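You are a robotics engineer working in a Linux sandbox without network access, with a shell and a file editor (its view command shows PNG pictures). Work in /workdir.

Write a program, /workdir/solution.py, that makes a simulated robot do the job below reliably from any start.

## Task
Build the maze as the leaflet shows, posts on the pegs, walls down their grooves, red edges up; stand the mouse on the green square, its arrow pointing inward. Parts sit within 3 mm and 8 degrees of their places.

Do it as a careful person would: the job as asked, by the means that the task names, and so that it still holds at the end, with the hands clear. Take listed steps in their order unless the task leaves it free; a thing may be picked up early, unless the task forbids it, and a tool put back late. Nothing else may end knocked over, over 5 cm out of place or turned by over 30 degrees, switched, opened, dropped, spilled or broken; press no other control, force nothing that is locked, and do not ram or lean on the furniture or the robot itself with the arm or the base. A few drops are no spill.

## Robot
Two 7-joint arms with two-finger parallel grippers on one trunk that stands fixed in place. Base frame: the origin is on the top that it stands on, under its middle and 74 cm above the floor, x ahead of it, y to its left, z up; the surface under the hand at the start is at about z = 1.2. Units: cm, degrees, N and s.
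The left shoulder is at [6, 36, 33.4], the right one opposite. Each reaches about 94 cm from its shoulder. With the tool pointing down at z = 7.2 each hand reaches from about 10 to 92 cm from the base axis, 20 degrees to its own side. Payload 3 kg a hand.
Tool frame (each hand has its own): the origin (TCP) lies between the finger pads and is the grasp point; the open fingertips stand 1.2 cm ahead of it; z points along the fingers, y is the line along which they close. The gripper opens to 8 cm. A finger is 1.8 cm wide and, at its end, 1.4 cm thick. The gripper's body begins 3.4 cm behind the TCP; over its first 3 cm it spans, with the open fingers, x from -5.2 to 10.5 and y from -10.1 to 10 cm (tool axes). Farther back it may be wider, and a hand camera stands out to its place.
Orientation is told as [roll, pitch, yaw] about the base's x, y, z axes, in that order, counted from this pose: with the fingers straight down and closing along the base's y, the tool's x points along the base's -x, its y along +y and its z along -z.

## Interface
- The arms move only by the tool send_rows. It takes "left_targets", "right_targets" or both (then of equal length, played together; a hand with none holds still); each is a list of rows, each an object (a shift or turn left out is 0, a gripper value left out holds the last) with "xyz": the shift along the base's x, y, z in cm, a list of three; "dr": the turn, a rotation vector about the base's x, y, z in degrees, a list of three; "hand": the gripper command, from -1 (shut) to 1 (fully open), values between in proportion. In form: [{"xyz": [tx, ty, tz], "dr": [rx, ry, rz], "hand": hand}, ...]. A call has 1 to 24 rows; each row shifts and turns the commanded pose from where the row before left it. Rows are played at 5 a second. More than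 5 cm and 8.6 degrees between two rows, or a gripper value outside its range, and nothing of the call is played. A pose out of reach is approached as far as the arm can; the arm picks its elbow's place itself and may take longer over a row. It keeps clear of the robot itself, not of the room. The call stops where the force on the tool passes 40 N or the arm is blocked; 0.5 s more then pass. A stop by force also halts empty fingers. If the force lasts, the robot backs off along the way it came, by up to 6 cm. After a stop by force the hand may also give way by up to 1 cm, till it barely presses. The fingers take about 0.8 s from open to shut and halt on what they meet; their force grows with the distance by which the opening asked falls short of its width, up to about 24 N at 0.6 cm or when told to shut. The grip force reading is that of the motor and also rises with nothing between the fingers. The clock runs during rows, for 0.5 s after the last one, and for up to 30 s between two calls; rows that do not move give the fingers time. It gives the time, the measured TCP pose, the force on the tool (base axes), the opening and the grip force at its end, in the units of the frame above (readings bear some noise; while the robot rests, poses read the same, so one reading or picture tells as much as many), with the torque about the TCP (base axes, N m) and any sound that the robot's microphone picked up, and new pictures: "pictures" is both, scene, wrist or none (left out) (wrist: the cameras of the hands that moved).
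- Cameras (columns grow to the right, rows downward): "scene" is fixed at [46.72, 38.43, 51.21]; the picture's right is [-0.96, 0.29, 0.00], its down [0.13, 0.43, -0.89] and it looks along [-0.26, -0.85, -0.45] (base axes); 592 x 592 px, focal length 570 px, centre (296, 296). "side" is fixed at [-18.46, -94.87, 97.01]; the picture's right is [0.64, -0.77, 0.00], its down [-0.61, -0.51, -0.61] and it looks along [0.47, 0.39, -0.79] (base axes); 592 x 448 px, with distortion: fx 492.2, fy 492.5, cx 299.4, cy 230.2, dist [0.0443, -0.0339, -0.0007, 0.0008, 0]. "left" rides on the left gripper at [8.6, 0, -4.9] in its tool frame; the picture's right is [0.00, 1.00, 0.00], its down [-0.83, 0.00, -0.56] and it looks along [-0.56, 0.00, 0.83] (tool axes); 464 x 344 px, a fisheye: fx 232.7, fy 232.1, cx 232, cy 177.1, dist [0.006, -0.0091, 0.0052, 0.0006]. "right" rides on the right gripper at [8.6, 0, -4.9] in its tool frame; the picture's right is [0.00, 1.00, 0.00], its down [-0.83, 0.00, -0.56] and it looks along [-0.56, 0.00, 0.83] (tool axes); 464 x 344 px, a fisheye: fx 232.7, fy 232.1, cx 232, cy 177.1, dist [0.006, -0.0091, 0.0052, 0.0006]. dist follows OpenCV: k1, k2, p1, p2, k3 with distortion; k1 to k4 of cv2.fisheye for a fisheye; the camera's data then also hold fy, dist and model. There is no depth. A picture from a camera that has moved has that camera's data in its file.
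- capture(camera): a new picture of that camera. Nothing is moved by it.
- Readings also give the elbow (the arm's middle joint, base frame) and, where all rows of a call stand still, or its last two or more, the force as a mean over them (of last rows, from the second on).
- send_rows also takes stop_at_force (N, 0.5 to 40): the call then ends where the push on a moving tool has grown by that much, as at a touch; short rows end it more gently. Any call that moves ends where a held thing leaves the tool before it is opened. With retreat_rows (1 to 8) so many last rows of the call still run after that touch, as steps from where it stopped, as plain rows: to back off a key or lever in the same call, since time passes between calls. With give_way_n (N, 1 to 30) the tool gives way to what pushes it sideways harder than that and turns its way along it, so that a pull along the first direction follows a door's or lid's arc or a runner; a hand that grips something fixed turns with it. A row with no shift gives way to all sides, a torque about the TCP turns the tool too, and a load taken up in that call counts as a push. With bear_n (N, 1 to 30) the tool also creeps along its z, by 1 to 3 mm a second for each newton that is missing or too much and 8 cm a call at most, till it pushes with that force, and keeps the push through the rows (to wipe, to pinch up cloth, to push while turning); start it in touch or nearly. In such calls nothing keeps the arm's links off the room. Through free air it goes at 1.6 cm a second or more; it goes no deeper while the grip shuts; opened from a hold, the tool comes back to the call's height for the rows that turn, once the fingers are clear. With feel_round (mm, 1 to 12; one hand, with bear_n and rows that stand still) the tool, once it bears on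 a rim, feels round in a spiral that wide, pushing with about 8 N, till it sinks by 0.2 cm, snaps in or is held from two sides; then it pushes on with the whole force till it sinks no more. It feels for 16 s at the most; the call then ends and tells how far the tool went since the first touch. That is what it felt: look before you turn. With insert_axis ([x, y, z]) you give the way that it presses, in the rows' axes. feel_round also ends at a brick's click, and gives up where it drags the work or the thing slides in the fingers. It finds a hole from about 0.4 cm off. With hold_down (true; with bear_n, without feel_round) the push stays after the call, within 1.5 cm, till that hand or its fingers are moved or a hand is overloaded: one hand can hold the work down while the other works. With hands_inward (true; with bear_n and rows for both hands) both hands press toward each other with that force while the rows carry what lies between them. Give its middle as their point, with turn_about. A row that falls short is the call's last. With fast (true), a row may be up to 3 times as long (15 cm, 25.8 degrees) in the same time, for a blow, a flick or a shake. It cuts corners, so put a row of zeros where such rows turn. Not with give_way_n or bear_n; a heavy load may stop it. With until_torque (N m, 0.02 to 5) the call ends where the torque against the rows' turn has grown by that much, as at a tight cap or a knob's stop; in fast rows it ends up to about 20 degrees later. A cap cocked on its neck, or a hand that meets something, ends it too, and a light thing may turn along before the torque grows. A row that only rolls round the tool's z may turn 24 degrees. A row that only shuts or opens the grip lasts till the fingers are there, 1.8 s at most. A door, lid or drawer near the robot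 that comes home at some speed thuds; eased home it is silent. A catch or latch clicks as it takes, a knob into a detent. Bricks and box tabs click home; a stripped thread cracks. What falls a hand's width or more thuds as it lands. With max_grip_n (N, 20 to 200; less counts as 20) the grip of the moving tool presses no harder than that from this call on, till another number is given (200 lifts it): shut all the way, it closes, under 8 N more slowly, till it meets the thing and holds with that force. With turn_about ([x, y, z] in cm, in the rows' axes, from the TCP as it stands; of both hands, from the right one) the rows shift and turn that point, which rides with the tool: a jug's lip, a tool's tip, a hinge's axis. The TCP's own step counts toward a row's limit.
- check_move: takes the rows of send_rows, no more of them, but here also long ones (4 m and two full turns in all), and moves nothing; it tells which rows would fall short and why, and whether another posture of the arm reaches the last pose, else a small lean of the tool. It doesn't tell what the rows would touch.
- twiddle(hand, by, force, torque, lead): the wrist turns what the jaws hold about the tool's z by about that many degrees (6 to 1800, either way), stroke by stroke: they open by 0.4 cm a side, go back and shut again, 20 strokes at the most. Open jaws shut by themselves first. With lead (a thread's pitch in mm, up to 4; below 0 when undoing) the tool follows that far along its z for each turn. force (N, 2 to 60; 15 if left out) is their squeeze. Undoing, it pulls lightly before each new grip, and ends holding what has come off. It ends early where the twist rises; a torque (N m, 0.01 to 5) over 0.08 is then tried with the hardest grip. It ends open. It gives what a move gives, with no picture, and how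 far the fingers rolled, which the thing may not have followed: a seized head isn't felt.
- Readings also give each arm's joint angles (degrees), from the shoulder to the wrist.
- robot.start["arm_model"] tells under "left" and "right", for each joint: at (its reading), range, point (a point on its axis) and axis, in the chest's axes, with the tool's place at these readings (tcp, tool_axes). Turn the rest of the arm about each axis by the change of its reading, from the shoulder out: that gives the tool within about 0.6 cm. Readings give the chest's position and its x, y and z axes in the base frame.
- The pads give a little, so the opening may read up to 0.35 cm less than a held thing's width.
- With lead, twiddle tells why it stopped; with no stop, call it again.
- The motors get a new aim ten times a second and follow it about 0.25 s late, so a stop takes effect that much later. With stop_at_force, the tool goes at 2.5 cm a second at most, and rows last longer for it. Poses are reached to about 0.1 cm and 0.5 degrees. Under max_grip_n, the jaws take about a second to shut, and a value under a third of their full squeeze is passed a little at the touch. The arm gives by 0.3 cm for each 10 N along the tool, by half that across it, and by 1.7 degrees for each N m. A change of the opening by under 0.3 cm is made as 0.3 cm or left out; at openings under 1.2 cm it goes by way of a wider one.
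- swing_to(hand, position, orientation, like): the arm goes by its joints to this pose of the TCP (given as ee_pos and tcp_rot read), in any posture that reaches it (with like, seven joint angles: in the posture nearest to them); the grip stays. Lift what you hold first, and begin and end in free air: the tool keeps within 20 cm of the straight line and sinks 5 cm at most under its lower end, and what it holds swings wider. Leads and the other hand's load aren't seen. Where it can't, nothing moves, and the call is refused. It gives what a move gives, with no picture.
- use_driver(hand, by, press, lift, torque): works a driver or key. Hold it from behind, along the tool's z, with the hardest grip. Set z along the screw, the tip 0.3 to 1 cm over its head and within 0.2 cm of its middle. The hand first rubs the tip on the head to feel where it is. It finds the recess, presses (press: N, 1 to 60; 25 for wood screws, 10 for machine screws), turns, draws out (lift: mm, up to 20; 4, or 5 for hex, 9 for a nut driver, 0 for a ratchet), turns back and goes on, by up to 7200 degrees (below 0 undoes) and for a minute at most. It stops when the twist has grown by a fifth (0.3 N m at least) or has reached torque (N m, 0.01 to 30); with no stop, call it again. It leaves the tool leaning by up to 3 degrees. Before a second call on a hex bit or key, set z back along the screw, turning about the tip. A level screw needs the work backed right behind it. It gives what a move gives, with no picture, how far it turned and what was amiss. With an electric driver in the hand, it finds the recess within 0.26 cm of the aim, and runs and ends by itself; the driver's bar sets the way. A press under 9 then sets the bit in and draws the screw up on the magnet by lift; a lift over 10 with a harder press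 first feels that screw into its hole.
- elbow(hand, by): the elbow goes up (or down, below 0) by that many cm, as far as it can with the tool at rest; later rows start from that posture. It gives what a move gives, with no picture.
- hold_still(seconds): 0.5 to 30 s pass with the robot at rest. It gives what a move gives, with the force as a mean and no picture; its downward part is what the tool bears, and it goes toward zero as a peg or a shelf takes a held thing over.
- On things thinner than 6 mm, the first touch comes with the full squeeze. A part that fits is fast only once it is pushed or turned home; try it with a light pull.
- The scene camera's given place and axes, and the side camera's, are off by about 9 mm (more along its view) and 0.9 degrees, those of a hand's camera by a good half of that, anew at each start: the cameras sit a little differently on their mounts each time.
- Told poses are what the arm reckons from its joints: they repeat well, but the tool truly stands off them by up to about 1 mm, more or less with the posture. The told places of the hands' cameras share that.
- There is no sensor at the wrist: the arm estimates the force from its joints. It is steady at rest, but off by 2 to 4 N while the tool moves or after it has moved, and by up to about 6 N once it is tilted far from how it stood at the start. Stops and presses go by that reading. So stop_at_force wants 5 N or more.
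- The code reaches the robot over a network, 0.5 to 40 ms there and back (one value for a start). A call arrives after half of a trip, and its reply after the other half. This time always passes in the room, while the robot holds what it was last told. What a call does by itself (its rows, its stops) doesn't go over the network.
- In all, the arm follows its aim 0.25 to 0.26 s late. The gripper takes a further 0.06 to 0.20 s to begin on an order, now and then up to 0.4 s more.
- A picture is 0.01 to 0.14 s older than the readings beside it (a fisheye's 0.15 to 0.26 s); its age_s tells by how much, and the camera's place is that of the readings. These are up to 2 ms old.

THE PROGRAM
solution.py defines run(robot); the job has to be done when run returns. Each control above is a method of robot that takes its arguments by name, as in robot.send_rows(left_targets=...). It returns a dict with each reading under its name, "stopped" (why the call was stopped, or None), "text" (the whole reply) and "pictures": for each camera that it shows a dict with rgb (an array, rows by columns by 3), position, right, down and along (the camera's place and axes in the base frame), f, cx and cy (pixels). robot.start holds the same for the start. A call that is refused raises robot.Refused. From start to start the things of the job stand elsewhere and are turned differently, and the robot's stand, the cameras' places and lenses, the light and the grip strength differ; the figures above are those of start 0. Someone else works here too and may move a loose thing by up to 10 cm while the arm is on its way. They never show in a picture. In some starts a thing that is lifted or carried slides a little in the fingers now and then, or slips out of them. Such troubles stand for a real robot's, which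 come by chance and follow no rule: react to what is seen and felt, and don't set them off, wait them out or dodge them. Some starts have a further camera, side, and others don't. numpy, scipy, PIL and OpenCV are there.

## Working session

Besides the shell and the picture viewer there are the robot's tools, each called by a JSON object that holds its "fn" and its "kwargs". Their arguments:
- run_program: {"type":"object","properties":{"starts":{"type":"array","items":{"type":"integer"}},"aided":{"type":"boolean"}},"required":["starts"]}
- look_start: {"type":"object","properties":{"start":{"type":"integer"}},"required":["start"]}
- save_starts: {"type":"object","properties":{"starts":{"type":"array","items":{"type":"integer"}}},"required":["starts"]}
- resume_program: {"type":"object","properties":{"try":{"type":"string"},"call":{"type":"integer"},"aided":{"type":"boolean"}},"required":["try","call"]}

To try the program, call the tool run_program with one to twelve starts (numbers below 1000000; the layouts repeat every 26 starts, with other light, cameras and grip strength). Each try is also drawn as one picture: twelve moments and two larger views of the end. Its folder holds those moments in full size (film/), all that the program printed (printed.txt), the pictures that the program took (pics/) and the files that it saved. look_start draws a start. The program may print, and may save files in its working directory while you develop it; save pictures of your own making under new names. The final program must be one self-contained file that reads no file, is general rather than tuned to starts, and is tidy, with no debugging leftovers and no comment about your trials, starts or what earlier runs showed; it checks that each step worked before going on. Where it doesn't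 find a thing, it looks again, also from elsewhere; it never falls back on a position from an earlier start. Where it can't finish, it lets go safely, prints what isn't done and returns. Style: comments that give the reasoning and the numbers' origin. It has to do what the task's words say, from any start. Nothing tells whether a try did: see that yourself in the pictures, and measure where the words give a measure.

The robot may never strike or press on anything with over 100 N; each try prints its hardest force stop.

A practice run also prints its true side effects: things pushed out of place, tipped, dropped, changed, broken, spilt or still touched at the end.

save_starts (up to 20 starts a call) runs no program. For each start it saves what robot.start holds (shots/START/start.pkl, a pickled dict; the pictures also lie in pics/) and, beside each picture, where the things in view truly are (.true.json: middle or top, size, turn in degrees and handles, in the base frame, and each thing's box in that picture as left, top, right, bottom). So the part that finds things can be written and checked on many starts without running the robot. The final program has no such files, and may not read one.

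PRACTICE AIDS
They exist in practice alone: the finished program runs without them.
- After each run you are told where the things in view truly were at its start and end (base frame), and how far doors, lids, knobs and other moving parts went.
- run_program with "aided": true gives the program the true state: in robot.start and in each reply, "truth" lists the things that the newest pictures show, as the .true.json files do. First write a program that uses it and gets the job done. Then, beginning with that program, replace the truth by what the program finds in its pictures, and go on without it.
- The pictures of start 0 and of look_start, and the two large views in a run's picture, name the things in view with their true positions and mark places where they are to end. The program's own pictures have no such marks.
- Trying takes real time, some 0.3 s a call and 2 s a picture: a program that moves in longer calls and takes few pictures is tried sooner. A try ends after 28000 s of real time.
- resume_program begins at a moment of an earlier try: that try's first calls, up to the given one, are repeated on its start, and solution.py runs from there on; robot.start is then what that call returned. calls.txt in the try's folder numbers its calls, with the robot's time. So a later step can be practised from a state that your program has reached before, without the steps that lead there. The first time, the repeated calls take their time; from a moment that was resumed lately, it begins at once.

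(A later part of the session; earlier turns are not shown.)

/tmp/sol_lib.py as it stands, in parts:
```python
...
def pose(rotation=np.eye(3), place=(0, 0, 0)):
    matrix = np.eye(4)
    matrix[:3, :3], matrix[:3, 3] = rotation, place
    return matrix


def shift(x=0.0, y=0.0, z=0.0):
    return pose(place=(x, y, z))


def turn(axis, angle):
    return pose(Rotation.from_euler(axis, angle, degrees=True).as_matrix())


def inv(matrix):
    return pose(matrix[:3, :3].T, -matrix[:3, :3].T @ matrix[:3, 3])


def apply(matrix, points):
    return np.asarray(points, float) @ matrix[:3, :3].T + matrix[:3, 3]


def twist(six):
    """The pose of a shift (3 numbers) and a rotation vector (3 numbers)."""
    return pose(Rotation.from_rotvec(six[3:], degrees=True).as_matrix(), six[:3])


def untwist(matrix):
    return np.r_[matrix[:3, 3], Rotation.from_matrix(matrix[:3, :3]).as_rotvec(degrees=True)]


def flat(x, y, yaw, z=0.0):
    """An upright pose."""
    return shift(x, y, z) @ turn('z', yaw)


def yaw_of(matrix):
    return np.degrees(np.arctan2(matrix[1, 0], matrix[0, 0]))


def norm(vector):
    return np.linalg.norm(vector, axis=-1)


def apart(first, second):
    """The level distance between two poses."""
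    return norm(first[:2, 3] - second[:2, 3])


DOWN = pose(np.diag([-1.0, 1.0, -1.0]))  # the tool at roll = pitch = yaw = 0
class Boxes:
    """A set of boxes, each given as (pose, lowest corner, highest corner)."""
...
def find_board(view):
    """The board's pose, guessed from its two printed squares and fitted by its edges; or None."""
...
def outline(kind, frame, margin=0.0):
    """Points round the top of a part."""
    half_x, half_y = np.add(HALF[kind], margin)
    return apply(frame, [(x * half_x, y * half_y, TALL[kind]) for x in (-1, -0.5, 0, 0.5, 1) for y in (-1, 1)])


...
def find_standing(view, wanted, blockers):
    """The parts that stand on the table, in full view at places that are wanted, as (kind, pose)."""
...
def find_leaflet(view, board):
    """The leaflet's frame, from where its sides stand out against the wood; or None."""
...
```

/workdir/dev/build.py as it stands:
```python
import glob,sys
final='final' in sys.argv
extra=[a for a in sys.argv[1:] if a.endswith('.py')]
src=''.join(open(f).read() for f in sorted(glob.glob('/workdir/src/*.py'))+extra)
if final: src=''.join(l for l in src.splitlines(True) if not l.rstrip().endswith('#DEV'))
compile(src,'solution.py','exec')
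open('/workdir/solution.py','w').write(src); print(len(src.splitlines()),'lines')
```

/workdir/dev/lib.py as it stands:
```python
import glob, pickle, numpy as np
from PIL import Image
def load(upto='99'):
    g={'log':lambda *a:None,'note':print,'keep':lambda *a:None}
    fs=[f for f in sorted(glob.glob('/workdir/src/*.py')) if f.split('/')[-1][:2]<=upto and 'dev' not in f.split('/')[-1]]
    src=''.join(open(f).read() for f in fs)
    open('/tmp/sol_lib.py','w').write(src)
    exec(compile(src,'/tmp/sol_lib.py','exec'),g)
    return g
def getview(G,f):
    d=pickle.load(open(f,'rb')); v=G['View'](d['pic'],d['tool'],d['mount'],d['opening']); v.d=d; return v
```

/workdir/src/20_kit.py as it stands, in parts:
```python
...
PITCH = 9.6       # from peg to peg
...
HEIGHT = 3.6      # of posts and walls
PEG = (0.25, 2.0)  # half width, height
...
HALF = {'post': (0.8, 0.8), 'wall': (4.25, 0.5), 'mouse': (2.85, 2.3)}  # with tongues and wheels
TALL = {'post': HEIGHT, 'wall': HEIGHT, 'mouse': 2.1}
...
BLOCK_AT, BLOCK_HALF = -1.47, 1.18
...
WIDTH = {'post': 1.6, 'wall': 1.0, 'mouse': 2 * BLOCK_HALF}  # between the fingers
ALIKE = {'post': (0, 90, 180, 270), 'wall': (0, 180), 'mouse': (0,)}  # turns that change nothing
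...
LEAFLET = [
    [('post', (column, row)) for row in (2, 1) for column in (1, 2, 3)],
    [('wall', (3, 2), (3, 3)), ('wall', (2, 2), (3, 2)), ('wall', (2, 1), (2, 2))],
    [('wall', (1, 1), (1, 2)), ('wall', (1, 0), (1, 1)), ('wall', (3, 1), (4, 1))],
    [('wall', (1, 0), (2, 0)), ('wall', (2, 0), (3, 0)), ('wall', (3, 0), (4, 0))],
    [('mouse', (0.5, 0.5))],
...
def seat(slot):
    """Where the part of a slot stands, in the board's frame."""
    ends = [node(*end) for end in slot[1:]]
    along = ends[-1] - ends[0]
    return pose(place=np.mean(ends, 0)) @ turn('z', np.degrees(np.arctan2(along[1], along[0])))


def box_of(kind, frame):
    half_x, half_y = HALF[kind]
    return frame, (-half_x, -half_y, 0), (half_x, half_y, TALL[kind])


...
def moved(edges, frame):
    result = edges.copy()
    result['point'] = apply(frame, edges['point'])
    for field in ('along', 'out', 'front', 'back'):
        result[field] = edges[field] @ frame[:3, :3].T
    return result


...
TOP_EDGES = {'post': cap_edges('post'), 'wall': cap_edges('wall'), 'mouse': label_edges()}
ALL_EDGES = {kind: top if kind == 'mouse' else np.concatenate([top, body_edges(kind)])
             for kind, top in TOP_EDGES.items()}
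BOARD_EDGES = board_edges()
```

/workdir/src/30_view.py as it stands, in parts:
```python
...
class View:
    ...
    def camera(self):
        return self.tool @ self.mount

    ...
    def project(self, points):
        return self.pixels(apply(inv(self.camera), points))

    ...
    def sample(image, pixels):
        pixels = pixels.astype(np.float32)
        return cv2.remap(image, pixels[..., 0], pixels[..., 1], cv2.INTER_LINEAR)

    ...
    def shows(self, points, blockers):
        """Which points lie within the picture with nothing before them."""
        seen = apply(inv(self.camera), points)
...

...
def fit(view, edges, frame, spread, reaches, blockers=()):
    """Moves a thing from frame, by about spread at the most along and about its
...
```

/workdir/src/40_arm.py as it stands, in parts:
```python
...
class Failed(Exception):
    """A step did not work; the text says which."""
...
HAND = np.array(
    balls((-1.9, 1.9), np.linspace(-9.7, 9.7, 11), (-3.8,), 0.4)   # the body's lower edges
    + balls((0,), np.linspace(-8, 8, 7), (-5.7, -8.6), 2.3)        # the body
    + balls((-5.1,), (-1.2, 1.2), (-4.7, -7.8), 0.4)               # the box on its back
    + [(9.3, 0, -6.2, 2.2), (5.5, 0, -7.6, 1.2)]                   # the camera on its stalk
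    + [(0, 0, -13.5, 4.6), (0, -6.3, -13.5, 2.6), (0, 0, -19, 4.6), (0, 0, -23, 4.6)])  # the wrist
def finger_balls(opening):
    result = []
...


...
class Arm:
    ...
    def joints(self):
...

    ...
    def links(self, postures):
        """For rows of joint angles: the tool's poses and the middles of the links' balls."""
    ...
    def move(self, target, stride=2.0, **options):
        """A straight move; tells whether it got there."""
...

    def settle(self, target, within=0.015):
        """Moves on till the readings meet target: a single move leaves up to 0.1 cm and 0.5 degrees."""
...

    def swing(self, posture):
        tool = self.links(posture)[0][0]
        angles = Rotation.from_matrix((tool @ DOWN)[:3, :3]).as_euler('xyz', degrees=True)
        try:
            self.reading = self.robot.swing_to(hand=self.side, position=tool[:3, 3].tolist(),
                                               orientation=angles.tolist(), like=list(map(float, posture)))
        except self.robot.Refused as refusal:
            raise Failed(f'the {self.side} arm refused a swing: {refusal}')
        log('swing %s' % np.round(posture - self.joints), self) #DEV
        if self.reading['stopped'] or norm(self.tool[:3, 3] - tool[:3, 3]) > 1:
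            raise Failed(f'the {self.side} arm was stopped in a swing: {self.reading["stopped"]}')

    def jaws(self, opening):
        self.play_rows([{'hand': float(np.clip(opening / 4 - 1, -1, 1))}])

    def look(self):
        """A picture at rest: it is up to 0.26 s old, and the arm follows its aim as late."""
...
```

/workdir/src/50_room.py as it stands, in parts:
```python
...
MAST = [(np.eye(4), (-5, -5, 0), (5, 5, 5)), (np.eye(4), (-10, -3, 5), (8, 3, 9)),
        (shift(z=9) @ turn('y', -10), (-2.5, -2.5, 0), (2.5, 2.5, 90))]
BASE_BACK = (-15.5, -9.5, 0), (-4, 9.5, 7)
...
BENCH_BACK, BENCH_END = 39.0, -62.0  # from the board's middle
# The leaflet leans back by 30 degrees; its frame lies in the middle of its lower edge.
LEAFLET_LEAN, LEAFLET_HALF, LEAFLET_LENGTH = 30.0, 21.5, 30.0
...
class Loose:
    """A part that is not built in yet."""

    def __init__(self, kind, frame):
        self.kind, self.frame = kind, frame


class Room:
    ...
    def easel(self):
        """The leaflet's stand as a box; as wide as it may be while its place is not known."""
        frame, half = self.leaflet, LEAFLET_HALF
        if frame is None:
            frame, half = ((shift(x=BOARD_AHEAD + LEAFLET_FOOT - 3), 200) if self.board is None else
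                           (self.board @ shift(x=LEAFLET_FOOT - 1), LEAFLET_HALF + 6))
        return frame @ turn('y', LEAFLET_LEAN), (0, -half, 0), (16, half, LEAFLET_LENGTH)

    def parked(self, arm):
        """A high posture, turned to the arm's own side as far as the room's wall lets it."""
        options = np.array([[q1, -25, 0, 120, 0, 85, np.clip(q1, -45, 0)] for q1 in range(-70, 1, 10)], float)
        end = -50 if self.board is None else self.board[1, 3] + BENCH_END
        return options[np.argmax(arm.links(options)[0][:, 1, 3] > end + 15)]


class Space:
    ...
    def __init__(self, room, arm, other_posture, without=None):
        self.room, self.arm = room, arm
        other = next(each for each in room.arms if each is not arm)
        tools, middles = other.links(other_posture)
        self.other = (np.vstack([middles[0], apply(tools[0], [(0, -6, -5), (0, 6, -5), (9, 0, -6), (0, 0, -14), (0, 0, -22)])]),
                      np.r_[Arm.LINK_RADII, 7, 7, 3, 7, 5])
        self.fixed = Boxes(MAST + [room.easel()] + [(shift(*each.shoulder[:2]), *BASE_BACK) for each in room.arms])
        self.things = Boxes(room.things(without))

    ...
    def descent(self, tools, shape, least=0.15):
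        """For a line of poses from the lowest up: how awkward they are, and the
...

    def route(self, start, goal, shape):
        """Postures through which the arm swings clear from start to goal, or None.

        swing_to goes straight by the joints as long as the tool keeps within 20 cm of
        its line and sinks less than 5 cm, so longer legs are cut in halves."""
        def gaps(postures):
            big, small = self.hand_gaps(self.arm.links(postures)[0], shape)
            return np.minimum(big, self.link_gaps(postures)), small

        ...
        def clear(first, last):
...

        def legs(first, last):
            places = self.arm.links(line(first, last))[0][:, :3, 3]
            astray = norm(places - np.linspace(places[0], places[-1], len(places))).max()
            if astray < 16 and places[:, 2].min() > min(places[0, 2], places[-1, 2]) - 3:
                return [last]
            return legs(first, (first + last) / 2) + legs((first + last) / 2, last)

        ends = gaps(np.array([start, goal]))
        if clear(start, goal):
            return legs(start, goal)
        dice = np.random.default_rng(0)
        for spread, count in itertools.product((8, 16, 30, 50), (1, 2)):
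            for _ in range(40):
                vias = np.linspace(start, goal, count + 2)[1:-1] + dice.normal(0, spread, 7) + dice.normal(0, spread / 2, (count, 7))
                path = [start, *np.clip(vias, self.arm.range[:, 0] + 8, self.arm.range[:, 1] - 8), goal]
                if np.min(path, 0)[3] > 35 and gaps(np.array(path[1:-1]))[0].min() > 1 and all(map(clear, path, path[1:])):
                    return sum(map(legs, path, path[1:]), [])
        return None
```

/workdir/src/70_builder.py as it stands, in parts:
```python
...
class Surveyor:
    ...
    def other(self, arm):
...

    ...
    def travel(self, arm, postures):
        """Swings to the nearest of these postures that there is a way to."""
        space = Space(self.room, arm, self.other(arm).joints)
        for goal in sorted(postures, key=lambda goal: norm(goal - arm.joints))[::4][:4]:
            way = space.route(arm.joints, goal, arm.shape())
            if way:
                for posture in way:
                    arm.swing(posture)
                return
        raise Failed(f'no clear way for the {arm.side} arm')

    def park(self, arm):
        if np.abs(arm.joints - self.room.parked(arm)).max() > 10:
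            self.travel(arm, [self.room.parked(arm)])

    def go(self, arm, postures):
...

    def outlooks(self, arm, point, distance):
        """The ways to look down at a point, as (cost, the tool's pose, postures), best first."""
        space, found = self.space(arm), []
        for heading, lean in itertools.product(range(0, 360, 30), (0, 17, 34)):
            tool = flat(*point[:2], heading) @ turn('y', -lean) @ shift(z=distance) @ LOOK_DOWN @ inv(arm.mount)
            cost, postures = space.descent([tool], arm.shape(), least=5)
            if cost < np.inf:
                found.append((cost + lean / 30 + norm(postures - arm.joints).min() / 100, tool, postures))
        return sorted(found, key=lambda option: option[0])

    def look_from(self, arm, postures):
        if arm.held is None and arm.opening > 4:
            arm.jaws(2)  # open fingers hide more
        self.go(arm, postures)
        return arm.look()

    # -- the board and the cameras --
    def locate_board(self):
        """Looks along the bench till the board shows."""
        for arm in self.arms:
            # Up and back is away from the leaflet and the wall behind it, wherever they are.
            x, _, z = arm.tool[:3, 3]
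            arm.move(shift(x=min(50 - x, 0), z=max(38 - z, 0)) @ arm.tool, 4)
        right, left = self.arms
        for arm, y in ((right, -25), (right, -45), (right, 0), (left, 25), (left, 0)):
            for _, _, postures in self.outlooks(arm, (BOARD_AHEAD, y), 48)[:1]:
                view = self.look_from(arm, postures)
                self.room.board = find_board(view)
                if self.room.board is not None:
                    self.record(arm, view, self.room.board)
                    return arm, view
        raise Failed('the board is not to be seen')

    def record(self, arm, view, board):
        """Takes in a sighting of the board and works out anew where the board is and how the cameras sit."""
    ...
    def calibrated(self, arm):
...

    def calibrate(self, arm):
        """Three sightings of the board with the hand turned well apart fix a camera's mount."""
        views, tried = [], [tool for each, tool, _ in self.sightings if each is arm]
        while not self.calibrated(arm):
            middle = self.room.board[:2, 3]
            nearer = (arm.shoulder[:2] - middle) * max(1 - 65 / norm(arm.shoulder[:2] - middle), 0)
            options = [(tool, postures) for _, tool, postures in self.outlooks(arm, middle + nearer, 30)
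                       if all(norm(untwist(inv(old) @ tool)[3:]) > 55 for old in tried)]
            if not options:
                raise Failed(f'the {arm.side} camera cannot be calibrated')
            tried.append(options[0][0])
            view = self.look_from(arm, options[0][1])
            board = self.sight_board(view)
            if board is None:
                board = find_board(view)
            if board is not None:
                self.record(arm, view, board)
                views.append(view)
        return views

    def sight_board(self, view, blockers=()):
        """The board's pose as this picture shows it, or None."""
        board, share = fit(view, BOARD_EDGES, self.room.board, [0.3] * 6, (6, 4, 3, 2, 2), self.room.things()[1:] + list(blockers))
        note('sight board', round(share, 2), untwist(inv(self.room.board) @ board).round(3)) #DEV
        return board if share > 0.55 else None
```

```bash
cd /workdir && cat > src/05_dev.py <<'E'
import pickle as _pickle, time as _time #DEV
_N=[0]; _T0=_time.process_time(); _F=[] #DEV
def _out(*a): #DEV
    if not _F: _F.append(open('log.txt','w')) #DEV
    print(*a, file=_F[0], flush=True) #DEV
def note(*a): _out('  #', *a) #DEV
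def log(name, arm): #DEV
    r, s = arm.reading, arm.side #DEV
    _out(f"    {r['t']:.1f} {s[0]} {name} {r[s+'_ee_pos']} {r[s+'_tcp_rot']} F{r[s+'_wrist_force']} w{r[s+'_grip_width']} g{r[s+'_finger_force']} j{[round(x) for x in r[s+'_joint angles']]}", ('STOP ' + r['stopped'][:130]) if r['stopped'] else '') #DEV
    if any(w in r['text'] for w in ('thud', 'click', 'crack', 'microphone', 'sound', 'heard')): _out('    TEXT', r['text'][-300:].replace('\n', ' | '), [k for k in r if 'right' not in k and 'left' not in k]) #DEV
def keep(view, picture, arm): #DEV
    _N[0] += 1 #DEV
    _pickle.dump({'pic': picture, 'tool': view.tool, 'mount': view.mount, 'opening': view.opening, 'side': arm.side, 'held': arm.held, 'reading': {k: v for k, v in arm.reading.items() if k != 'pictures'}}, open(f'v{_N[0]:03d}.pkl', 'wb')) #DEV
    _out(f'  # view v{_N[0]:03d} cpu {_time.process_time()-_T0:.0f}') #DEV
E
python - <<'E'
s=open('src/50_room.py').read()
s=s.replace('''    def __init__(self, kind, frame):
        self.kind, self.frame = kind, frame
''','''    def __init__(self, kind, frame, seen_from=np.inf):
        self.kind, self.frame, self.seen_from = kind, frame, seen_from


def nearest_alike(kind, frame, other):
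    """Of the poses in which a part looks as it does at frame, the one turned least from other."""
    return min((frame @ turn('z', angle) for angle in ALIKE[kind]), key=lambda each: norm(untwist(inv(other) @ each)[3:]))
''')
s=s.replace('''    def parked(self, arm):''','''    def blockers(self, looking):
        """The big things that may stand between an arm's camera and the table, as boxes."""
        boxes = MAST + [self.easel()]
        for arm in self.arms:
            boxes += [(shift(*arm.shoulder[:2]), (-6.5, -6.5, 0), (6.5, 6.5, arm.shoulder[2])), (shift(*arm.shoulder[:2]), *BASE_BACK)]
            middles = arm.links(arm.joints)[1][0]
            boxes += [(pose(place=middle), (-0.8 * radius,) * 3, (0.8 * radius,) * 3) for middle, radius in zip(middles, Arm.LINK_RADII)]
        if looking.held:
            boxes.append(box_of(looking.held[0], looking.tool @ looking.held[1]))
        return boxes

    def on_table(self, frame):
        """Whether a place is on the bench near the board, but not on the board or under the leaflet."""
        x, y, _ = (inv(self.board) @ frame)[:3, 3]
        on_board = abs(x) < 1.5 * PITCH + 1.3 and abs(y) < 2 * PITCH + 1.3
        under_leaflet = Boxes([self.easel()]).distance(frame[:3, 3] + Z) < 0
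        return -45 < x < BENCH_BACK and BENCH_END < y < -BENCH_END and not on_board and not under_leaflet

    def parked(self, arm):''')
s=s.replace('''        return frame @ turn('y', LEAFLET_LEAN), (0, -half, 0), (16, half, LEAFLET_LENGTH)''','''        return frame @ turn('y', LEAFLET_LEAN), (0, -half, 0), (16, half, LEAFLET_LENGTH)''')
s=s.replace('''        self.fixed = Boxes(MAST + [room.easel()] + [(shift(*each.shoulder[:2]), *BASE_BACK) for each in room.arms])
''','''        fixed = MAST + [room.easel()] + [(shift(*each.shoulder[:2]), *BASE_BACK) for each in room.arms]
        self.fixed = Boxes(fixed + ([] if room.board is None else [(room.board, *OTHER_KIT)]))
''')
s=s.replace('''# The leaflet leans back''','''OTHER_KIT = (5, 66, 0), (BENCH_BACK, 150, 27)  # further along the bench, with a leaflet of its own
# The leaflet leans back''')
open('src/50_room.py','w').write(s)

s=open('src/40_arm.py').read()
s=s.replace('''    def swing(self, posture):
        tool''','''    def swing(self, posture):
        """Goes by the joints to a posture; tells whether the robot accepted that."""
        tool''')
s=s.replace('''        except self.robot.Refused as refusal:
            raise Failed(f'the {self.side} arm refused a swing: {refusal}')
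''','''        except self.robot.Refused:
            note('REFUSED swing', self.side, self.joints.round().tolist(), np.round(posture).tolist(), tool[:3, 3].round(1), angles.round()) #DEV
            return False
''')
s=s.replace('''{self.reading["stopped"]}')

    def jaws''','''{self.reading["stopped"]}')
        return True

    def jaws''')
s=s.replace("log('swing %s' % np.round(posture - self.joints), self) #DEV","log('swing(%d)' % np.abs(posture - self.joints).max(), self) #DEV")
open('src/40_arm.py','w').write(s)

s=open('src/70_builder.py').read()
s=s.replace('''        for goal in sorted(postures, key=lambda goal: norm(goal - arm.joints))[::4][:4]:
            way = space.route(arm.joints, goal, arm.shape())
            if way:
                for posture in way:
                    arm.swing(posture)
                return
        raise Failed(f'no clear way for the {arm.side} arm')
''','''        goals = sorted(postures, key=lambda goal: norm(goal - arm.joints))
        for attempt in range(6):
            # The robot may refuse a leg that seems clear: then another goal is tried, and a roundabout way.
            way = space.route(arm.joints, goals[5 * attempt % len(goals)], arm.shape(), detour=attempt // 2)
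            if way and all(map(arm.swing, way)):
                return
        raise Failed(f'no clear way for the {arm.side} arm')
''')
s=s[:s.index('    def sight_board')]
s=s.replace('''            board = self.sight_board(view)
            if board is None:
                board = find_board(view)
            if board is not None:
                self.record(arm, view, board)
                views.append(view)
        return views
''','''            board = find_board(view)
            if board is None:
                board = self.sight_board(arm, view, reach=6)
            if board is not None:
                self.record(arm, view, board)
''').replace("views, tried = [], [tool for","tried = [tool for")
s=s.replace('''                    return arm, view
''','''                    return arm
''')
s+='''    def sight_board(self, arm, view, reach=3, near=np.eye(4)):
        """The board's pose as this picture shows it, best around a place on the board; or None."""
        blockers = self.room.blockers(arm) + self.room.things()[1:]
        spread = np.repeat([0.1, 0.15], 3) * reach / 3
        frame, share = fit(view, moved(BOARD_EDGES, inv(near)), self.room.board @ near, spread, (reach, 3, 2, 2), blockers)
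        note('sight board', round(share, 2), untwist(inv(self.room.board @ near) @ frame).round(3)) #DEV
        return frame @ inv(near) if share > 0.55 else None

    def locate_leaflet(self, arm):
        for _, tool, postures in self.outlooks(arm, self.room.board[:2, 3] + (12, 0), 40, headings=(0, -20, 20), leans=(34,)):
            view = self.look_from(arm, postures)
            board = self.sight_board(arm, view)
            if board is not None:
                self.record(arm, view, board)
            self.room.leaflet = find_leaflet(view, self.room.board)
            if self.room.leaflet is not None:
                return

    # -- the loose parts --

    def observe(self, arm, view):
        """Brings the list of loose parts up to date with a picture."""
        eye, blockers = view.camera[:3, 3], self.room.blockers(arm)

        def wanted(frame):  # the steeper the view, the better it tells a place
            return self.room.on_table(frame) and apart(frame, view.camera) < 1.5 * eye[2]

        unseen = list(self.room.loose)
        for kind, frame in find_standing(view, wanted, blockers):
            distance = norm(frame[:3, 3] - eye)
            known = [part for part in unseen if part.kind == kind and apart(part.frame, frame) < 1.5]
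            if not known:
                self.room.loose.append(Loose(kind, frame, distance))
                note('new', kind, frame[:2, 3].round(1), round(yaw_of(frame))) #DEV
                continue
            part = known[0]
            unseen.remove(part)
            if distance < part.seen_from + 5 or apart(part.frame, frame) > distance / 40:
                part.frame, part.seen_from = nearest_alike(kind, frame, part.frame), distance
        for part in unseen:
            marks = apply(part.frame, [(BLOCK_AT * (part.kind == 'mouse'), y, TALL[part.kind]) for y in (-0.3, 0, 0.3)])
            if (wanted(part.frame) and view.shows(outline(part.kind, part.frame), blockers + self.room.things(part)[1:]).all()
                    and not view.sample(view.reds, view.project(marks)[None]).any()):
                self.room.loose.remove(part)
                note('gone', part.kind, part.frame[:2, 3].round(1)) #DEV

    def look_at(self, point, distance):
        """Looks down at a point with the arm that suits best."""
        options = [(cost + self.handicap(arm), arm, postures) for arm in self.arms
                   for cost, _, postures in self.outlooks(arm, point, distance)[:1]]
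        if options:
            _, arm, postures = min(options, key=lambda option: option[0])
            self.calibrate(arm)
            view = self.look_from(arm, postures)
            board = self.sight_board(arm, view)
            if board is not None and distance > 35:
                self.record(arm, view, board)
            self.observe(arm, view)

    def handicap(self, arm):
        """What it costs to get an arm ready."""
        return 0.6 * (not self.is_parked(self.other(arm))) + 0.8 * (not self.calibrated(arm))

    def missing(self):
        """How many of the parts still needed are not known to be anywhere."""
        needed = [slot[0] for step in LEAFLET for slot in step if slot not in self.room.built]
        known = [part.kind for part in self.room.loose] + [arm.held[0] for arm in self.arms if arm.held]
        return sum(max(needed.count(kind) - known.count(kind), 0) for kind in HALF)

    def survey(self, first=()):
        """Looks over the bench, from ever more places, till all parts are found."""
        x, y = self.room.board[:2, 3]
        places = ([(point, 30) for point in first] + [((x, y + side), 42) for side in (-33, 33)]
                  + [((x + ahead, y + side), 36) for ahead, side in ((-20, 30), (-20, -30), (-20, 0), (14, 36), (14, -36))]
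                  + [((x + ahead, y + side), 28) for ahead in (-26, -6, 16) for side in (-48, -28, 28, 48)])
        for point, distance in places:
            if not self.missing():
                break
            self.look_at(point, distance)
'''
s=s.replace('''    def park(self, arm):
        if np.abs(arm.joints - self.room.parked(arm)).max() > 10:
''','''    def is_parked(self, arm):
        return np.abs(arm.joints - self.room.parked(arm)).max() < 12

    def park(self, arm):
        if not self.is_parked(arm):
''')
s=s.replace('''    def outlooks(self, arm, point, distance):''','''    def outlooks(self, arm, point, distance, headings=range(0, 360, 30), leans=(0, 17, 34)):''')
s=s.replace("itertools.product(range(0, 360, 30), (0, 17, 34))","itertools.product(headings, leans)")
s=s.replace('''self.outlooks(arm, middle + nearer, 30)
''','''self.outlooks(arm, middle + nearer, 32, leans=(17, 34) if tried else (0, 17))
''')
s=s.replace("            self.observe(arm, view)\n\n    def handicap","            self.observe(arm, view)\n\n    def handicap")
open('src/70_builder.py','w').write(s)

s=open('src/50_room.py').read()
s=s.replace("def route(self, start, goal, shape):","def route(self, start, goal, shape, detour=0):")
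s=s.replace('''        if clear(start, goal):
            return legs(start, goal)
        dice = np.random.default_rng(0)
''','''        if not detour and clear(start, goal):
            return legs(start, goal)
        dice = np.random.default_rng(detour)
''')
open('src/50_room.py','w').write(s)
E
git mv 2>/dev/null; mv src/70_builder.py src/70_survey.py
cat > src/80_plan.py <<'E'


# ---------------------------------------------------------------------------
# Choosing a part, an arm and a grip
# ---------------------------------------------------------------------------

HOVER = 6.5  # over a grip's pose: a held part's foot then passes 1.7 cm over the rim


class Grip:
    """How a hand holds a part: off its middle by offset, and tilted about the line
    on which the fingers close. Where nothing else reaches, the hand may also come
    rolled and skewed; the closing pads then turn the part to suit them."""

    def __init__(self, kind, offset=0.0, tilt=0.0, roll=0.0, skew=0.0, side=0.0):
        # The pads cover the upper half of a post or wall; on the mouse their corners stay 0.9 cm up, over its chip.
        lowest = 1.2 * np.cos(np.radians(tilt)) + 0.9 * abs(np.sin(np.radians(tilt)))
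        middle = flat(BLOCK_AT, 0, side, 0.9 + lowest) if kind == 'mouse' else shift(offset, 0, 2.8)
        self.kind, self.offset, self.tilt = kind, offset, tilt
        self.coming = middle @ turn('z', skew) @ turn('x', roll) @ turn('y', tilt) @ DOWN
        self.holding = middle @ turn('y', tilt) @ DOWN
        self.true = not (roll or skew)
        self.opening = WIDTH[kind] + 1.0 + (abs(roll) + abs(skew)) / 22
        self.cost = abs(tilt) / 30 + abs(offset) / 3 + abs(roll) / 15 + abs(skew) / 20
        self.name = (offset, tilt, roll, skew, side) #DEV


def grips(kind, tilts, offsets, rolls=(0,), skews=(0,)):
    options = itertools.product(offsets if kind == 'wall' else (0,), tilts, rolls, skews, (90, 270) if kind == 'mouse' else (0,))
    return sorted((Grip(kind, *option) for option in options), key=lambda grip: grip.cost)


# Grips that are exact enough to build with, and all those that will do to move a part to a handier place.
FINE_GRIPS = {kind: grips(kind, (0, 12, -10, 24), (0, 1.8, -1.8)) for kind in HALF}
ANY_GRIPS = {kind: sorted(grips(kind, (0, 12, -10, 24, -22, 36, 48), (0, 1.8, -1.8, 3, -3))
                          + [grip for grip in grips(kind, (0, -15, 20, 40), (0, 3, -3), (0, 14, -14, 26, -26), (0, 20, -20, 40, -40))
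                             if not grip.true], key=lambda grip: grip.cost) for kind in HALF}


class Way:
    """A way for a hand straight down to a part's pose; frame is the one of the
    part's like poses that suits the arm best."""

    def __init__(self, space, frame, grip, fetching, turns=None):
        self.cost, self.frame, self.postures = np.inf, frame, []
        shape = np.vstack([HAND, finger_balls(grip.opening if fetching else WIDTH[grip.kind] + 0.8)])
        for angle in turns or ALIKE[grip.kind]:
            turned = frame @ turn('z', angle)
            tool = turned @ (grip.coming if fetching else grip.holding)
            cost, postures = space.descent([shift(z=height) @ tool for height in (0, HOVER / 2, HOVER)], shape)
            if cost < self.cost:
                self.cost, self.frame, self.postures = cost, turned, postures


class Carry:
    """One part taken from where it stands to a slot, or without a slot to a free spot."""

    def __init__(self, cost=np.inf, arm=None, part=None, grip=None, fetch=None, bring=None, slot=None):
        self.cost, self.arm, self.part, self.grip = cost, arm, part, grip
        self.fetch, self.bring, self.slot = fetch, bring, slot


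class Planner(Surveyor):

    def direct(self, slot, parts, shun=()):
        """The cheapest carry of one of these parts straight into a slot."""
        best = Carry()
        for arm in sorted(self.arms, key=self.handicap):
            space, spaces = self.space(arm), [self.space(arm, part) for part in parts]
            for grip in FINE_GRIPS[slot[0]]:
                cost = self.handicap(arm) + grip.cost
                if cost >= best.cost:
                    break
                bring = Way(space, self.room.board @ seat(slot), grip, fetching=False)
                for part, around in zip(parts, spaces):
                    if cost + bring.cost < best.cost:
                        fetch = Way(around, part.frame, grip, fetching=True)
                        total = cost + bring.cost + fetch.cost + self.troubles(arm, part, grip)
                        if total < best.cost:
                            best = Carry(total, arm, part, grip, fetch, bring, slot)
        return best

    def troubles(self, arm, part, grip):
        return 0

    def spots(self, near, without=None):
        """Free places on the table beside and before the board, nearest first."""
        things = Boxes(self.room.things(without) + self.room.blockers(self.arms[0])[:4])
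        spots = [self.room.board @ shift(x, y) for x in range(-24, 13, 4) for y in range(-48, 49, 4)]
        spots = [spot for spot in spots if self.room.on_table(spot) and things.distance(spot[:3, 3] + Z) > 6]
        return sorted(spots, key=lambda spot: apart(spot, near))

    def relay(self, slot, parts):
        """The cheapest carry of one of these parts to a spot from which it can go into a slot."""
        best = Carry()
        for arm, part in itertools.product(self.arms, parts):
            space = self.space(arm, part)
            for grip in ANY_GRIPS[part.kind]:
                cost = self.handicap(arm) + grip.cost
                if cost >= best.cost:
                    break
                fetch = Way(space, part.frame, grip, fetching=True)
                if cost + fetch.cost < best.cost:
                    best = Carry(cost + fetch.cost, arm, part, grip, fetch)
        if best.part:
            best.bring = self.staging(best.arm, best.grip, slot, best.part.frame, best.part)
        return best

    def staging(self, arm, grip, slot, near, part=None):
        """The way down to a free spot from which a part can go into a slot."""
        space, options = self.space(arm, part), []
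        for spot in self.spots(near, part):
            for yaw in range(0, 360 // len(ALIKE[grip.kind]), 45):
                bring = Way(space, spot @ turn('z', yaw), grip, fetching=False)
                if bring.cost < 2.5:
                    options.append((bring.cost + self.direct(slot, [Loose(grip.kind, bring.frame)]).cost + apart(spot, near) / 30, bring))
            if sum(cost < np.inf for cost, _ in options) > 12:
                break
        cost, bring = min(options, key=lambda option: option[0], default=(np.inf, None))
        if cost == np.inf:
            raise Failed(f'no free spot to set a {grip.kind} down')
        return bring
E
cat > src/90_work.py <<'E'


# ---------------------------------------------------------------------------
# The job
# ---------------------------------------------------------------------------

class Builder(Planner):

    def fetch(self, carry):
        """Takes a part up; tells whether it was still as planned."""
        arm, part, grip = carry.arm, carry.part, carry.grip
        self.calibrate(arm)
        arm.jaws(grip.opening)
        self.go(arm, carry.fetch.postures)
        part.seen_from = np.inf
        self.observe(arm, arm.look())
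        frame = nearest_alike(part.kind, part.frame, carry.fetch.frame)
        off = untwist(inv(carry.fetch.frame) @ frame)
        note('fetch off', off.round(2), part.seen_from) #DEV
        if part not in self.room.loose or part.seen_from == np.inf or self.missing():
            self.survey(first=[part.frame[:2, 3]])
            return False
        if norm(off[:3]) > 1.5 or abs(off[5]) > 12 or Way(self.space(arm, part), frame, grip, True, (0,)).cost == np.inf:
            return False
        tool = frame @ grip.coming
        arm.move(shift(z=2.6) @ tool)
        arm.settle(shift(z=2.6) @ tool, 0.05)
        if not arm.move(tool, 0.5, stop_at_force=8):
            arm.move(shift(z=HOVER) @ arm.tool)
            raise Failed('the fingers met something')
        arm.jaws(0)
        if abs(arm.opening - WIDTH[part.kind]) > 0.35:
            arm.jaws(grip.opening)
            arm.move(shift(z=HOVER) @ arm.tool)
            raise Failed('the fingers closed on something else')
        # The pads centre the part and square it to themselves; along them it stays as it stood.
        x, _, z, _, pitch, _ = untwist(grip.holding @ inv(arm.tool) @ frame)
        note('held off', round(x, 3), round(_, 3), round(z, 3), round(pitch, 2)) #DEV
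        arm.held = part.kind, self.squared(inv(arm.tool) @ frame, grip)
        self.room.loose.remove(part)
        arm.move(shift(z=HOVER) @ arm.tool)
        return True

    def squared(self, held, grip):
        off = untwist(grip.holding @ held @ inv(grip.holding) @ grip.holding @ inv(grip.holding) @ np.eye(4)) if False else untwist(held @ grip.holding)
        return twist(off * [1, 0, 1, 0, 1, 0]) @ inv(grip.holding)

    def sight_held(self, arm, view):
        kind, held = arm.held
        edges = moved(ALL_EDGES[kind], held)
        for name, spread in (('wide', [0.5, 0.03, 0.5, 0.3, 8, 0.3]), ('tight', [0.05, 0.03, 0.03, 0.3, 0.3, 0.3])):
            frame, share = fit(view, edges, view.tool, spread, (4, 3, 2, 2))
            note('held', name, untwist(inv(view.tool) @ frame).round(3), round(share, 2)) #DEV
        return inv(view.tool) @ frame @ held

    def insert(self, carry):
        arm, slot = carry.arm, carry.slot
        self.go(arm, carry.bring.postures)
        place = inv(self.room.board) @ carry.bring.frame
        entry = {'post': PEG[1], 'wall': HEIGHT, 'mouse': 0.3}[slot[0]]
        arm.settle(shift(z=max(entry + 1.2, 4.4)) @ carry.bring.frame @ inv(arm.held[1]), 0.05)
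        view = arm.look()
        held = self.sight_held(arm, view)
        board = self.sight_board(arm, view, near=place)
        if board is None:
            raise Failed('the board does not show')
        tool = board @ place @ inv(held)
        note('target', tool[:3, 3].round(3)) #DEV
        arm.settle(shift(z=entry + 0.25) @ tool)
        for dx, dy in ((0, 0), (0.07, 0), (-0.07, 0), (0, 0.07), (0, -0.07), (0.14, 0), (-0.14, 0), (0, 0.14), (0, -0.14)):
            aim = tool @ shift(dx, dy)
            aim[2, 3] = tool[2, 3]
            arm.settle(shift(z=entry + 0.25) @ aim)
            if slot[0] == 'mouse' or arm.move(shift(z=entry - 0.5) @ aim, 0.1, stop_at_force=6):
                break
            note('blocked', dx, dy, (arm.tool[:3, 3] - tool[:3, 3]).round(3)) #DEV
        else:
            raise Failed('it does not go in')
        arm.move(shift(z=0.3 - arm.tool[2, 3] + tool[2, 3]) @ arm.tool, 0.4, stop_at_force=12)
        arm.move(shift(z=-0.2 - arm.tool[2, 3] + tool[2, 3]) @ arm.tool, 0.1, stop_at_force=8)
        note('seated', (arm.tool[:3, 3] - tool[:3, 3]).round(3)) #DEV
        arm.jaws(WIDTH[slot[0]] + 0.8)
        arm.held = None
        self.room.built[slot] = place
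        arm.move(shift(z=HOVER) @ arm.tool)
        view = arm.look()
        board = self.sight_board(arm, view, near=place)
        frame, share = fit(view, TOP_EDGES[slot[0]], board @ place, [0.2, 0.2, 0.2, 1, 1, 5], (4, 3, 2, 2))
        note('result', slot, untwist(inv(board @ place) @ frame).round(3), round(share, 2)) #DEV

    def set_down(self, carry):
        arm = carry.arm
        self.go(arm, carry.bring.postures)
        view = arm.look()
        held = self.sight_held(arm, view)
        tool = carry.bring.frame @ inv(held)
        arm.move(shift(z=0.5) @ tool)
        arm.move(shift(z=-0.3) @ tool, 0.1, stop_at_force=5)
        arm.jaws(WIDTH[arm.held[0]] + 0.8)
        self.room.loose.append(Loose(arm.held[0], carry.bring.frame))
        arm.held = None
        arm.move(shift(z=HOVER) @ arm.tool)

    def fill(self, slot):
        for _ in range(6):
            parts = [part for part in self.room.loose if part.kind == slot[0]]
            carry = self.direct(slot, parts)
            if not carry.part:
                carry = self.relay(slot, parts)
            if not carry.part:
                raise Failed(f'no {slot[0]} is within reach')
            note('PLAN', slot, carry.arm.side, carry.part.frame[:2, 3].round(1), carry.grip.name, round(carry.cost, 2), 'direct' if carry.slot else 'relay', carry.bring.frame[:2, 3].round(1)) #DEV
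            if self.fetch(carry):
                if carry.slot:
                    return self.insert(carry)
                self.set_down(carry)
        raise Failed('too many tries')

    def build(self):
        arm = self.locate_board()
        self.calibrate(arm)
        self.locate_leaflet(arm)
        self.survey()
        for step in LEAFLET:
            for slot in step:
                self.fill(slot)
        for arm in self.arms:
            self.park(arm)


def run(robot):
    Builder(robot).build()
E
python dev/build.py; python -c "
import sys; sys.path.insert(0,'dev')
from lib import *
G=load(); print({k:len(v) for k,v in G['ANY_GRIPS'].items()})"
```

```text
1353 lines
{'post': 103, 'wall': 323, 'mouse': 206}
```

{"fn": "run_program", "kwargs": {"starts": [4,6,21,12]}}

```text
start 4: the program crashed; ended at 237 s after 231 calls; force stops 0; side effects: mz post3 is still touched; picture: runs/009_start4/film.png
truly, at the start (base frame, cm): maze post middle [26.9, -58.7, 1.8], turned -43.0 degrees; maze post middle [24.6, 12.3, 1.8], turned 84.0 degrees; maze post middle [36.4, -62.6, 1.8], turned 163.0 degrees; maze post middle [15.6, 24.4, 1.8], turned 121.0 degrees; maze post middle [29.5, -54.2, 1.8], turned -23.0 degrees; maze post middle [21.1, 23.0, 1.8], turned -140.0 degrees; maze wall middle [16.7, -11.8, 1.8], turned -177.0 degrees; maze wall middle [41.0, -45.6, 1.8], turned -167.0 degrees; maze wall middle [38.2, 9.9, 1.8], turned -151.0 degrees; maze wall middle [43.4, -55.6, 1.8], turned -121.0 degrees; maze wall middle [34.5, 22.1, 1.8], turned -142.0 degrees; maze wall middle [26.6, -50.5, 1.8], turned -173.0 degrees; maze wall middle [47.1, 18.4, 1.8], turned -87.0 degrees; maze wall middle [48.8, -66.2, 1.8],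 turned -170.0 degrees; maze wall middle [14.7, 1.8, 1.8], turned -85.0 degrees; robot mouse middle [57.9, -44.4, 1.1], turned 101.0 degrees
truly, at the end (base frame, cm): maze post middle [26.9, -58.7, 1.8], turned -43.0 degrees; maze post middle [41.2, -18.6, 3.0], turned 90.0 degrees; maze post middle [41.2, -28.2, 3.0], turned 180.0 degrees; maze post middle [31.8, -8.8, 5.2], turned -180.0 degrees; maze post middle [29.5, -54.2, 1.8], turned -23.0 degrees; maze post middle [41.2, -9.0, 3.0], turned 180.0 degrees; maze wall middle [16.7, -11.8, 1.8], turned -177.0 degrees; maze wall middle [41.0, -45.6, 1.8], turned -167.0 degrees; maze wall middle [38.2, 9.9, 1.8], turned -151.0 degrees; maze wall middle [43.4, -55.6, 1.8], turned -121.0 degrees; maze wall middle [34.5, 22.1, 1.8], turned -142.0 degrees; maze wall middle [26.6, -50.5, 1.8], turned -173.0 degrees; maze wall middle [47.1, 18.4, 1.8], turned -87.0 degrees; maze wall middle [48.8, -66.2, 1.8], turned -170.0 degrees; maze wall middle [14.7, 1.8, 1.8], turned -85.0 degrees; robot mouse middle [57.9, -44.4, 1.1], turned 101.0 degrees
Traceback (most recent call last):
  File "solution.py", line 1353, in run
    Builder(robot).build()
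    ~~~~~~~~~~~~~~~~~~~~^^
  File "solution.py", line 1347, in build
    self.fill(slot)
    ~~~~~~~~~^^^^^^
  File "solution.py", line 1336, in fill
    return self.insert(carry)
           ~~~~~~~~~~~^^^^^^^
  File "solution.py", line 1299, in insert
    raise Failed('it does not go in')
<run_path>.Failed: it does not go in

start 6: the program crashed; ended at 312 s after 304 calls; force stops 0; side effects: mz post4 is still touched; picture: runs/009_start6/film.png
truly, at the start (base frame, cm): maze post middle [38.5, -30.8, 1.8], turned -105.0 degrees; maze post middle [13.5, 10.3, 1.8], turned -35.0 degrees; maze post middle [31.7, -47.6, 1.8], turned 44.0 degrees; maze post middle [16.0, -0.4, 1.8], turned -158.0 degrees; maze post middle [13.5, -20.3, 1.8], turned 107.0 degrees; maze post middle [9.6, 24.1, 1.8], turned -96.0 degrees; maze wall middle [25.8, 33.2, 1.8], turned -106.0 degrees; maze wall middle [52.8, -35.4, 1.8], turned 23.0 degrees; maze wall middle [7.3, 15.3, 1.8], turned -169.0 degrees; maze wall middle [25.1, -26.5, 1.8], turned -100.0 degrees; maze wall middle [42.6, 38.8, 1.8], turned 23.0 degrees; maze wall middle [9.7, -12.0, 1.8], turned 126.0 degrees; maze wall middle [55.9, 31.5, 1.8], turned -142.0 degrees; maze wall middle [25.1, -35.9, 1.8], turned -40.0 degrees; maze wall middle [33.1, 32.0, 1.8], turned 153.0 degrees; robot mouse middle [45.0, -24.8, 1.1], turned -82.0 degrees
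truly, at the end (base frame, cm): maze post middle [41.2, -8.2, 3.0], turned 180.0 degrees; maze post middle [41.2, 11.0, 3.0], turned -180.0 degrees; maze post middle [31.6, 11.0, 3.0], turned 180.0 degrees; maze post middle [41.2, 1.4, 3.0], turned 90.0 degrees; maze post middle [31.7, 1.7, 5.2], turned 1.0 degrees; maze post middle [9.6, 24.1, 1.8], turned -96.0 degrees; maze wall middle [25.8, 33.2, 1.8], turned -106.0 degrees; maze wall middle [52.8, -35.4, 1.8], turned 23.0 degrees; maze wall middle [7.3, 15.3, 1.8], turned -169.0 degrees; maze wall middle [25.1, -26.5, 1.8], turned -100.0 degrees; maze wall middle [42.6, 38.8, 1.8], turned 23.0 degrees; maze wall middle [9.7, -12.0, 1.8], turned 126.0 degrees; maze wall middle [55.9, 31.5, 1.8], turned -142.0 degrees; maze wall middle [25.1, -35.9, 1.8], turned -40.0 degrees; maze wall middle [33.1, 32.0, 1.8], turned 153.0 degrees; robot mouse middle [45.0, -24.8, 1.1], turned -82.0 degrees
Traceback (most recent call last):
  File "solution.py", line 1353, in run
    Builder(robot).build()
    ~~~~~~~~~~~~~~~~~~~~^^
  File "solution.py", line 1347, in build
    self.fill(slot)
    ~~~~~~~~~^^^^^^
  File "solution.py", line 1336, in fill
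    return self.insert(carry)
           ~~~~~~~~~~~^^^^^^^
  File "solution.py", line 1299, in insert
    raise Failed('it does not go in')
<run_path>.Failed: it does not go in

start 21: the program crashed; ended at 488 s after 471 calls; force stops 0; side effects: mz wall6 is still touched; picture: runs/009_start21/film.png
truly, at the start (base frame, cm): maze post middle [23.2, -80.8, 1.8], turned 0.0 degrees; maze post middle [32.4, -20.4, 1.8], turned -19.0 degrees; maze post middle [22.5, -74.8, 1.8], turned 48.0 degrees; maze post middle [45.6, -9.3, 1.8], turned -161.0 degrees; maze post middle [6.3, -61.0, 1.8], turned -112.0 degrees; maze post middle [22.5, -16.2, 1.8], turned 68.0 degrees; maze wall middle [7.4, -10.4, 1.8], turned 83.0 degrees; maze wall middle [33.6, -72.9, 1.8], turned -164.0 degrees; maze wall middle [42.6, -25.6, 1.8], turned 3.0 degrees; maze wall middle [40.1, -84.3, 1.8], turned 114.0 degrees; maze wall middle [60.0, -17.3, 1.8], turned -144.0 degrees; maze wall middle [53.9, -73.1, 1.8], turned -162.0 degrees; maze wall middle [17.4, -20.6, 1.8], turned -73.0 degrees; maze wall middle [53.8, -81.2, 1.8], turned -37.0 degrees; maze wall middle [35.4, -15.3, 1.8], turned 4.0 degrees; robot mouse middle [7.9, -73.1, 1.1], turned -42.0 degrees
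truly, at the end (base frame, cm): maze post middle [41.2, -48.6, 3.0], turned -3.0 degrees; maze post middle [31.6, -39.0, 3.0], turned -90.0 degrees; maze post middle [41.2, -58.2, 3.0], turned 0.0 degrees; maze post middle [41.2, -39.0, 3.0], turned 180.0 degrees; maze post middle [31.6, -58.2, 3.0], turned -90.0 degrees; maze post middle [31.6, -48.6, 3.0], turned 0.0 degrees; maze wall middle [7.4, -10.4, 1.8], turned 83.0 degrees; maze wall middle [36.4, -48.6, 3.0], turned -180.0 degrees; maze wall middle [42.6, -25.6, 1.8], turned 3.0 degrees; maze wall middle [41.3, -53.5, 3.0], turned -90.0 degrees; maze wall middle [60.0, -17.3, 1.8], turned -144.0 degrees; maze wall middle [53.9, -73.1, 1.8], turned -162.0 degrees; maze wall middle [31.5, -36.5, 19.9], turned 120.0 degrees; maze wall middle [46.0, -58.2, 3.0], turned 0.0 degrees; maze wall middle [36.4, -39.0, 3.0], turned 0.0 degrees; robot mouse middle [7.9, -73.1, 1.1], turned -42.0 degrees
Traceback (most recent call last):
  File "solution.py", line 1353, in run
    Builder(robot).build()
    ~~~~~~~~~~~~~~~~~~~~^^
  File "solution.py", line 1347, in build
    self.fill(slot)
    ~~~~~~~~~^^^^^^
  File "solution.py", line 1336, in fill
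    return self.insert(carry)
           ~~~~~~~~~~~^^^^^^^
  File "solution.py", line 1279, in insert
    self.go(arm, carry.bring.postures)
    ~~~~~~~^^^^^^^^^^^^^^^^^^^^^^^^^^^
  File "solution.py", line 941, in go
    self.travel(arm, postures)
    ~~~~~~~~~~~^^^^^^^^^^^^^^^
  File "solution.py", line 930, in travel
    raise Failed(f'no clear way for the {arm.side} arm')
<run_path>.Failed: no clear way for the left arm

start 12: the program crashed; ended at 693 s after 655 calls; force stops 0; side effects: none; picture: runs/009_start12/film.png
truly, at the start (base frame, cm): maze post middle [22.5, -52.2, 1.8], turned -88.0 degrees; maze post middle [16.6, -6.0, 1.8], turned 12.0 degrees; maze post middle [41.7, -61.9, 1.8], turned 117.0 degrees; maze post middle [34.7, 2.8, 1.8], turned -9.0 degrees; maze post middle [43.8, -55.6, 1.8], turned -111.0 degrees; maze post middle [24.8, 8.6, 1.8], turned 149.0 degrees; maze wall middle [9.1, 11.9, 1.8], turned -130.0 degrees; maze wall middle [58.5, -54.1, 1.8], turned 31.0 degrees; maze wall middle [12.7, 1.2, 1.8], turned 130.0 degrees; maze wall middle [15.7, -54.0, 1.8], turned -15.0 degrees; maze wall middle [27.1, -0.1, 1.8], turned -105.0 degrees; maze wall middle [14.9, -63.0, 1.8], turned 63.0 degrees; maze wall middle [53.0, 2.6, 1.8], turned 20.0 degrees; maze wall middle [51.8, -66.9, 1.8], turned 21.0 degrees; maze wall middle [48.5, -2.6, 1.8], turned -175.0 degrees; robot mouse middle [28.9, -68.9, 1.1], turned -5.0 degrees
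truly, at the end (base frame, cm): maze post middle [31.6, -38.2, 3.0], turned 0.0 degrees; maze post middle [31.6, -28.6, 3.0], turned -5.0 degrees; maze post middle [41.2, -38.2, 3.0], turned 88.0 degrees; maze post middle [41.2, -28.6, 3.0], turned 90.0 degrees; maze post middle [31.6, -19.0, 3.0], turned -91.0 degrees; maze post middle [41.2, -19.0, 3.0], turned 90.0 degrees; maze wall middle [36.5, -19.1, 3.0], turned 0.0 degrees; maze wall middle [22.1, -23.8, 3.0], turned -90.0 degrees; maze wall middle [12.7, 1.2, 1.8], turned 130.0 degrees; maze wall middle [15.7, -54.0, 1.8], turned -15.0 degrees; maze wall middle [36.5, -28.7, 3.0], turned -180.0 degrees; maze wall middle [26.9, -19.0, 3.0], turned 180.0 degrees; maze wall middle [31.7, -43.0, 3.0], turned 90.0 degrees; maze wall middle [46.0, -38.2, 3.0], turned 0.0 degrees; maze wall middle [41.3, -33.4, 3.0], turned 90.0 degrees; robot mouse middle [28.9, -68.9, 1.1], turned -5.0 degrees
Traceback (most recent call last):
  File "solution.py", line 1353, in run
    Builder(robot).build()
    ~~~~~~~~~~~~~~~~~~~~^^
  File "solution.py", line 1347, in build
    self.fill(slot)
    ~~~~~~~~~^^^^^^
  File "solution.py", line 1334, in fill
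    if self.fetch(carry):
       ~~~~~~~~~~^^^^^^^
  File "solution.py", line 1233, in fetch
    self.calibrate(arm)
    ~~~~~~~~~~~~~~^^^^^
  File "solution.py", line 1014, in calibrate
    view = self.look_from(arm, options[0][1])
  File "solution.py", line 956, in look_from
    self.go(arm, postures)
    ~~~~~~~^^^^^^^^^^^^^^^
  File "solution.py", line 941, in go
    self.travel(arm, postures)
    ~~~~~~~~~~~^^^^^^^^^^^^^^^
  File "solution.py", line 930, in travel
    raise Failed(f'no clear way for the {arm.side} arm')
<run_path>.Failed: no clear way for the left arm
```

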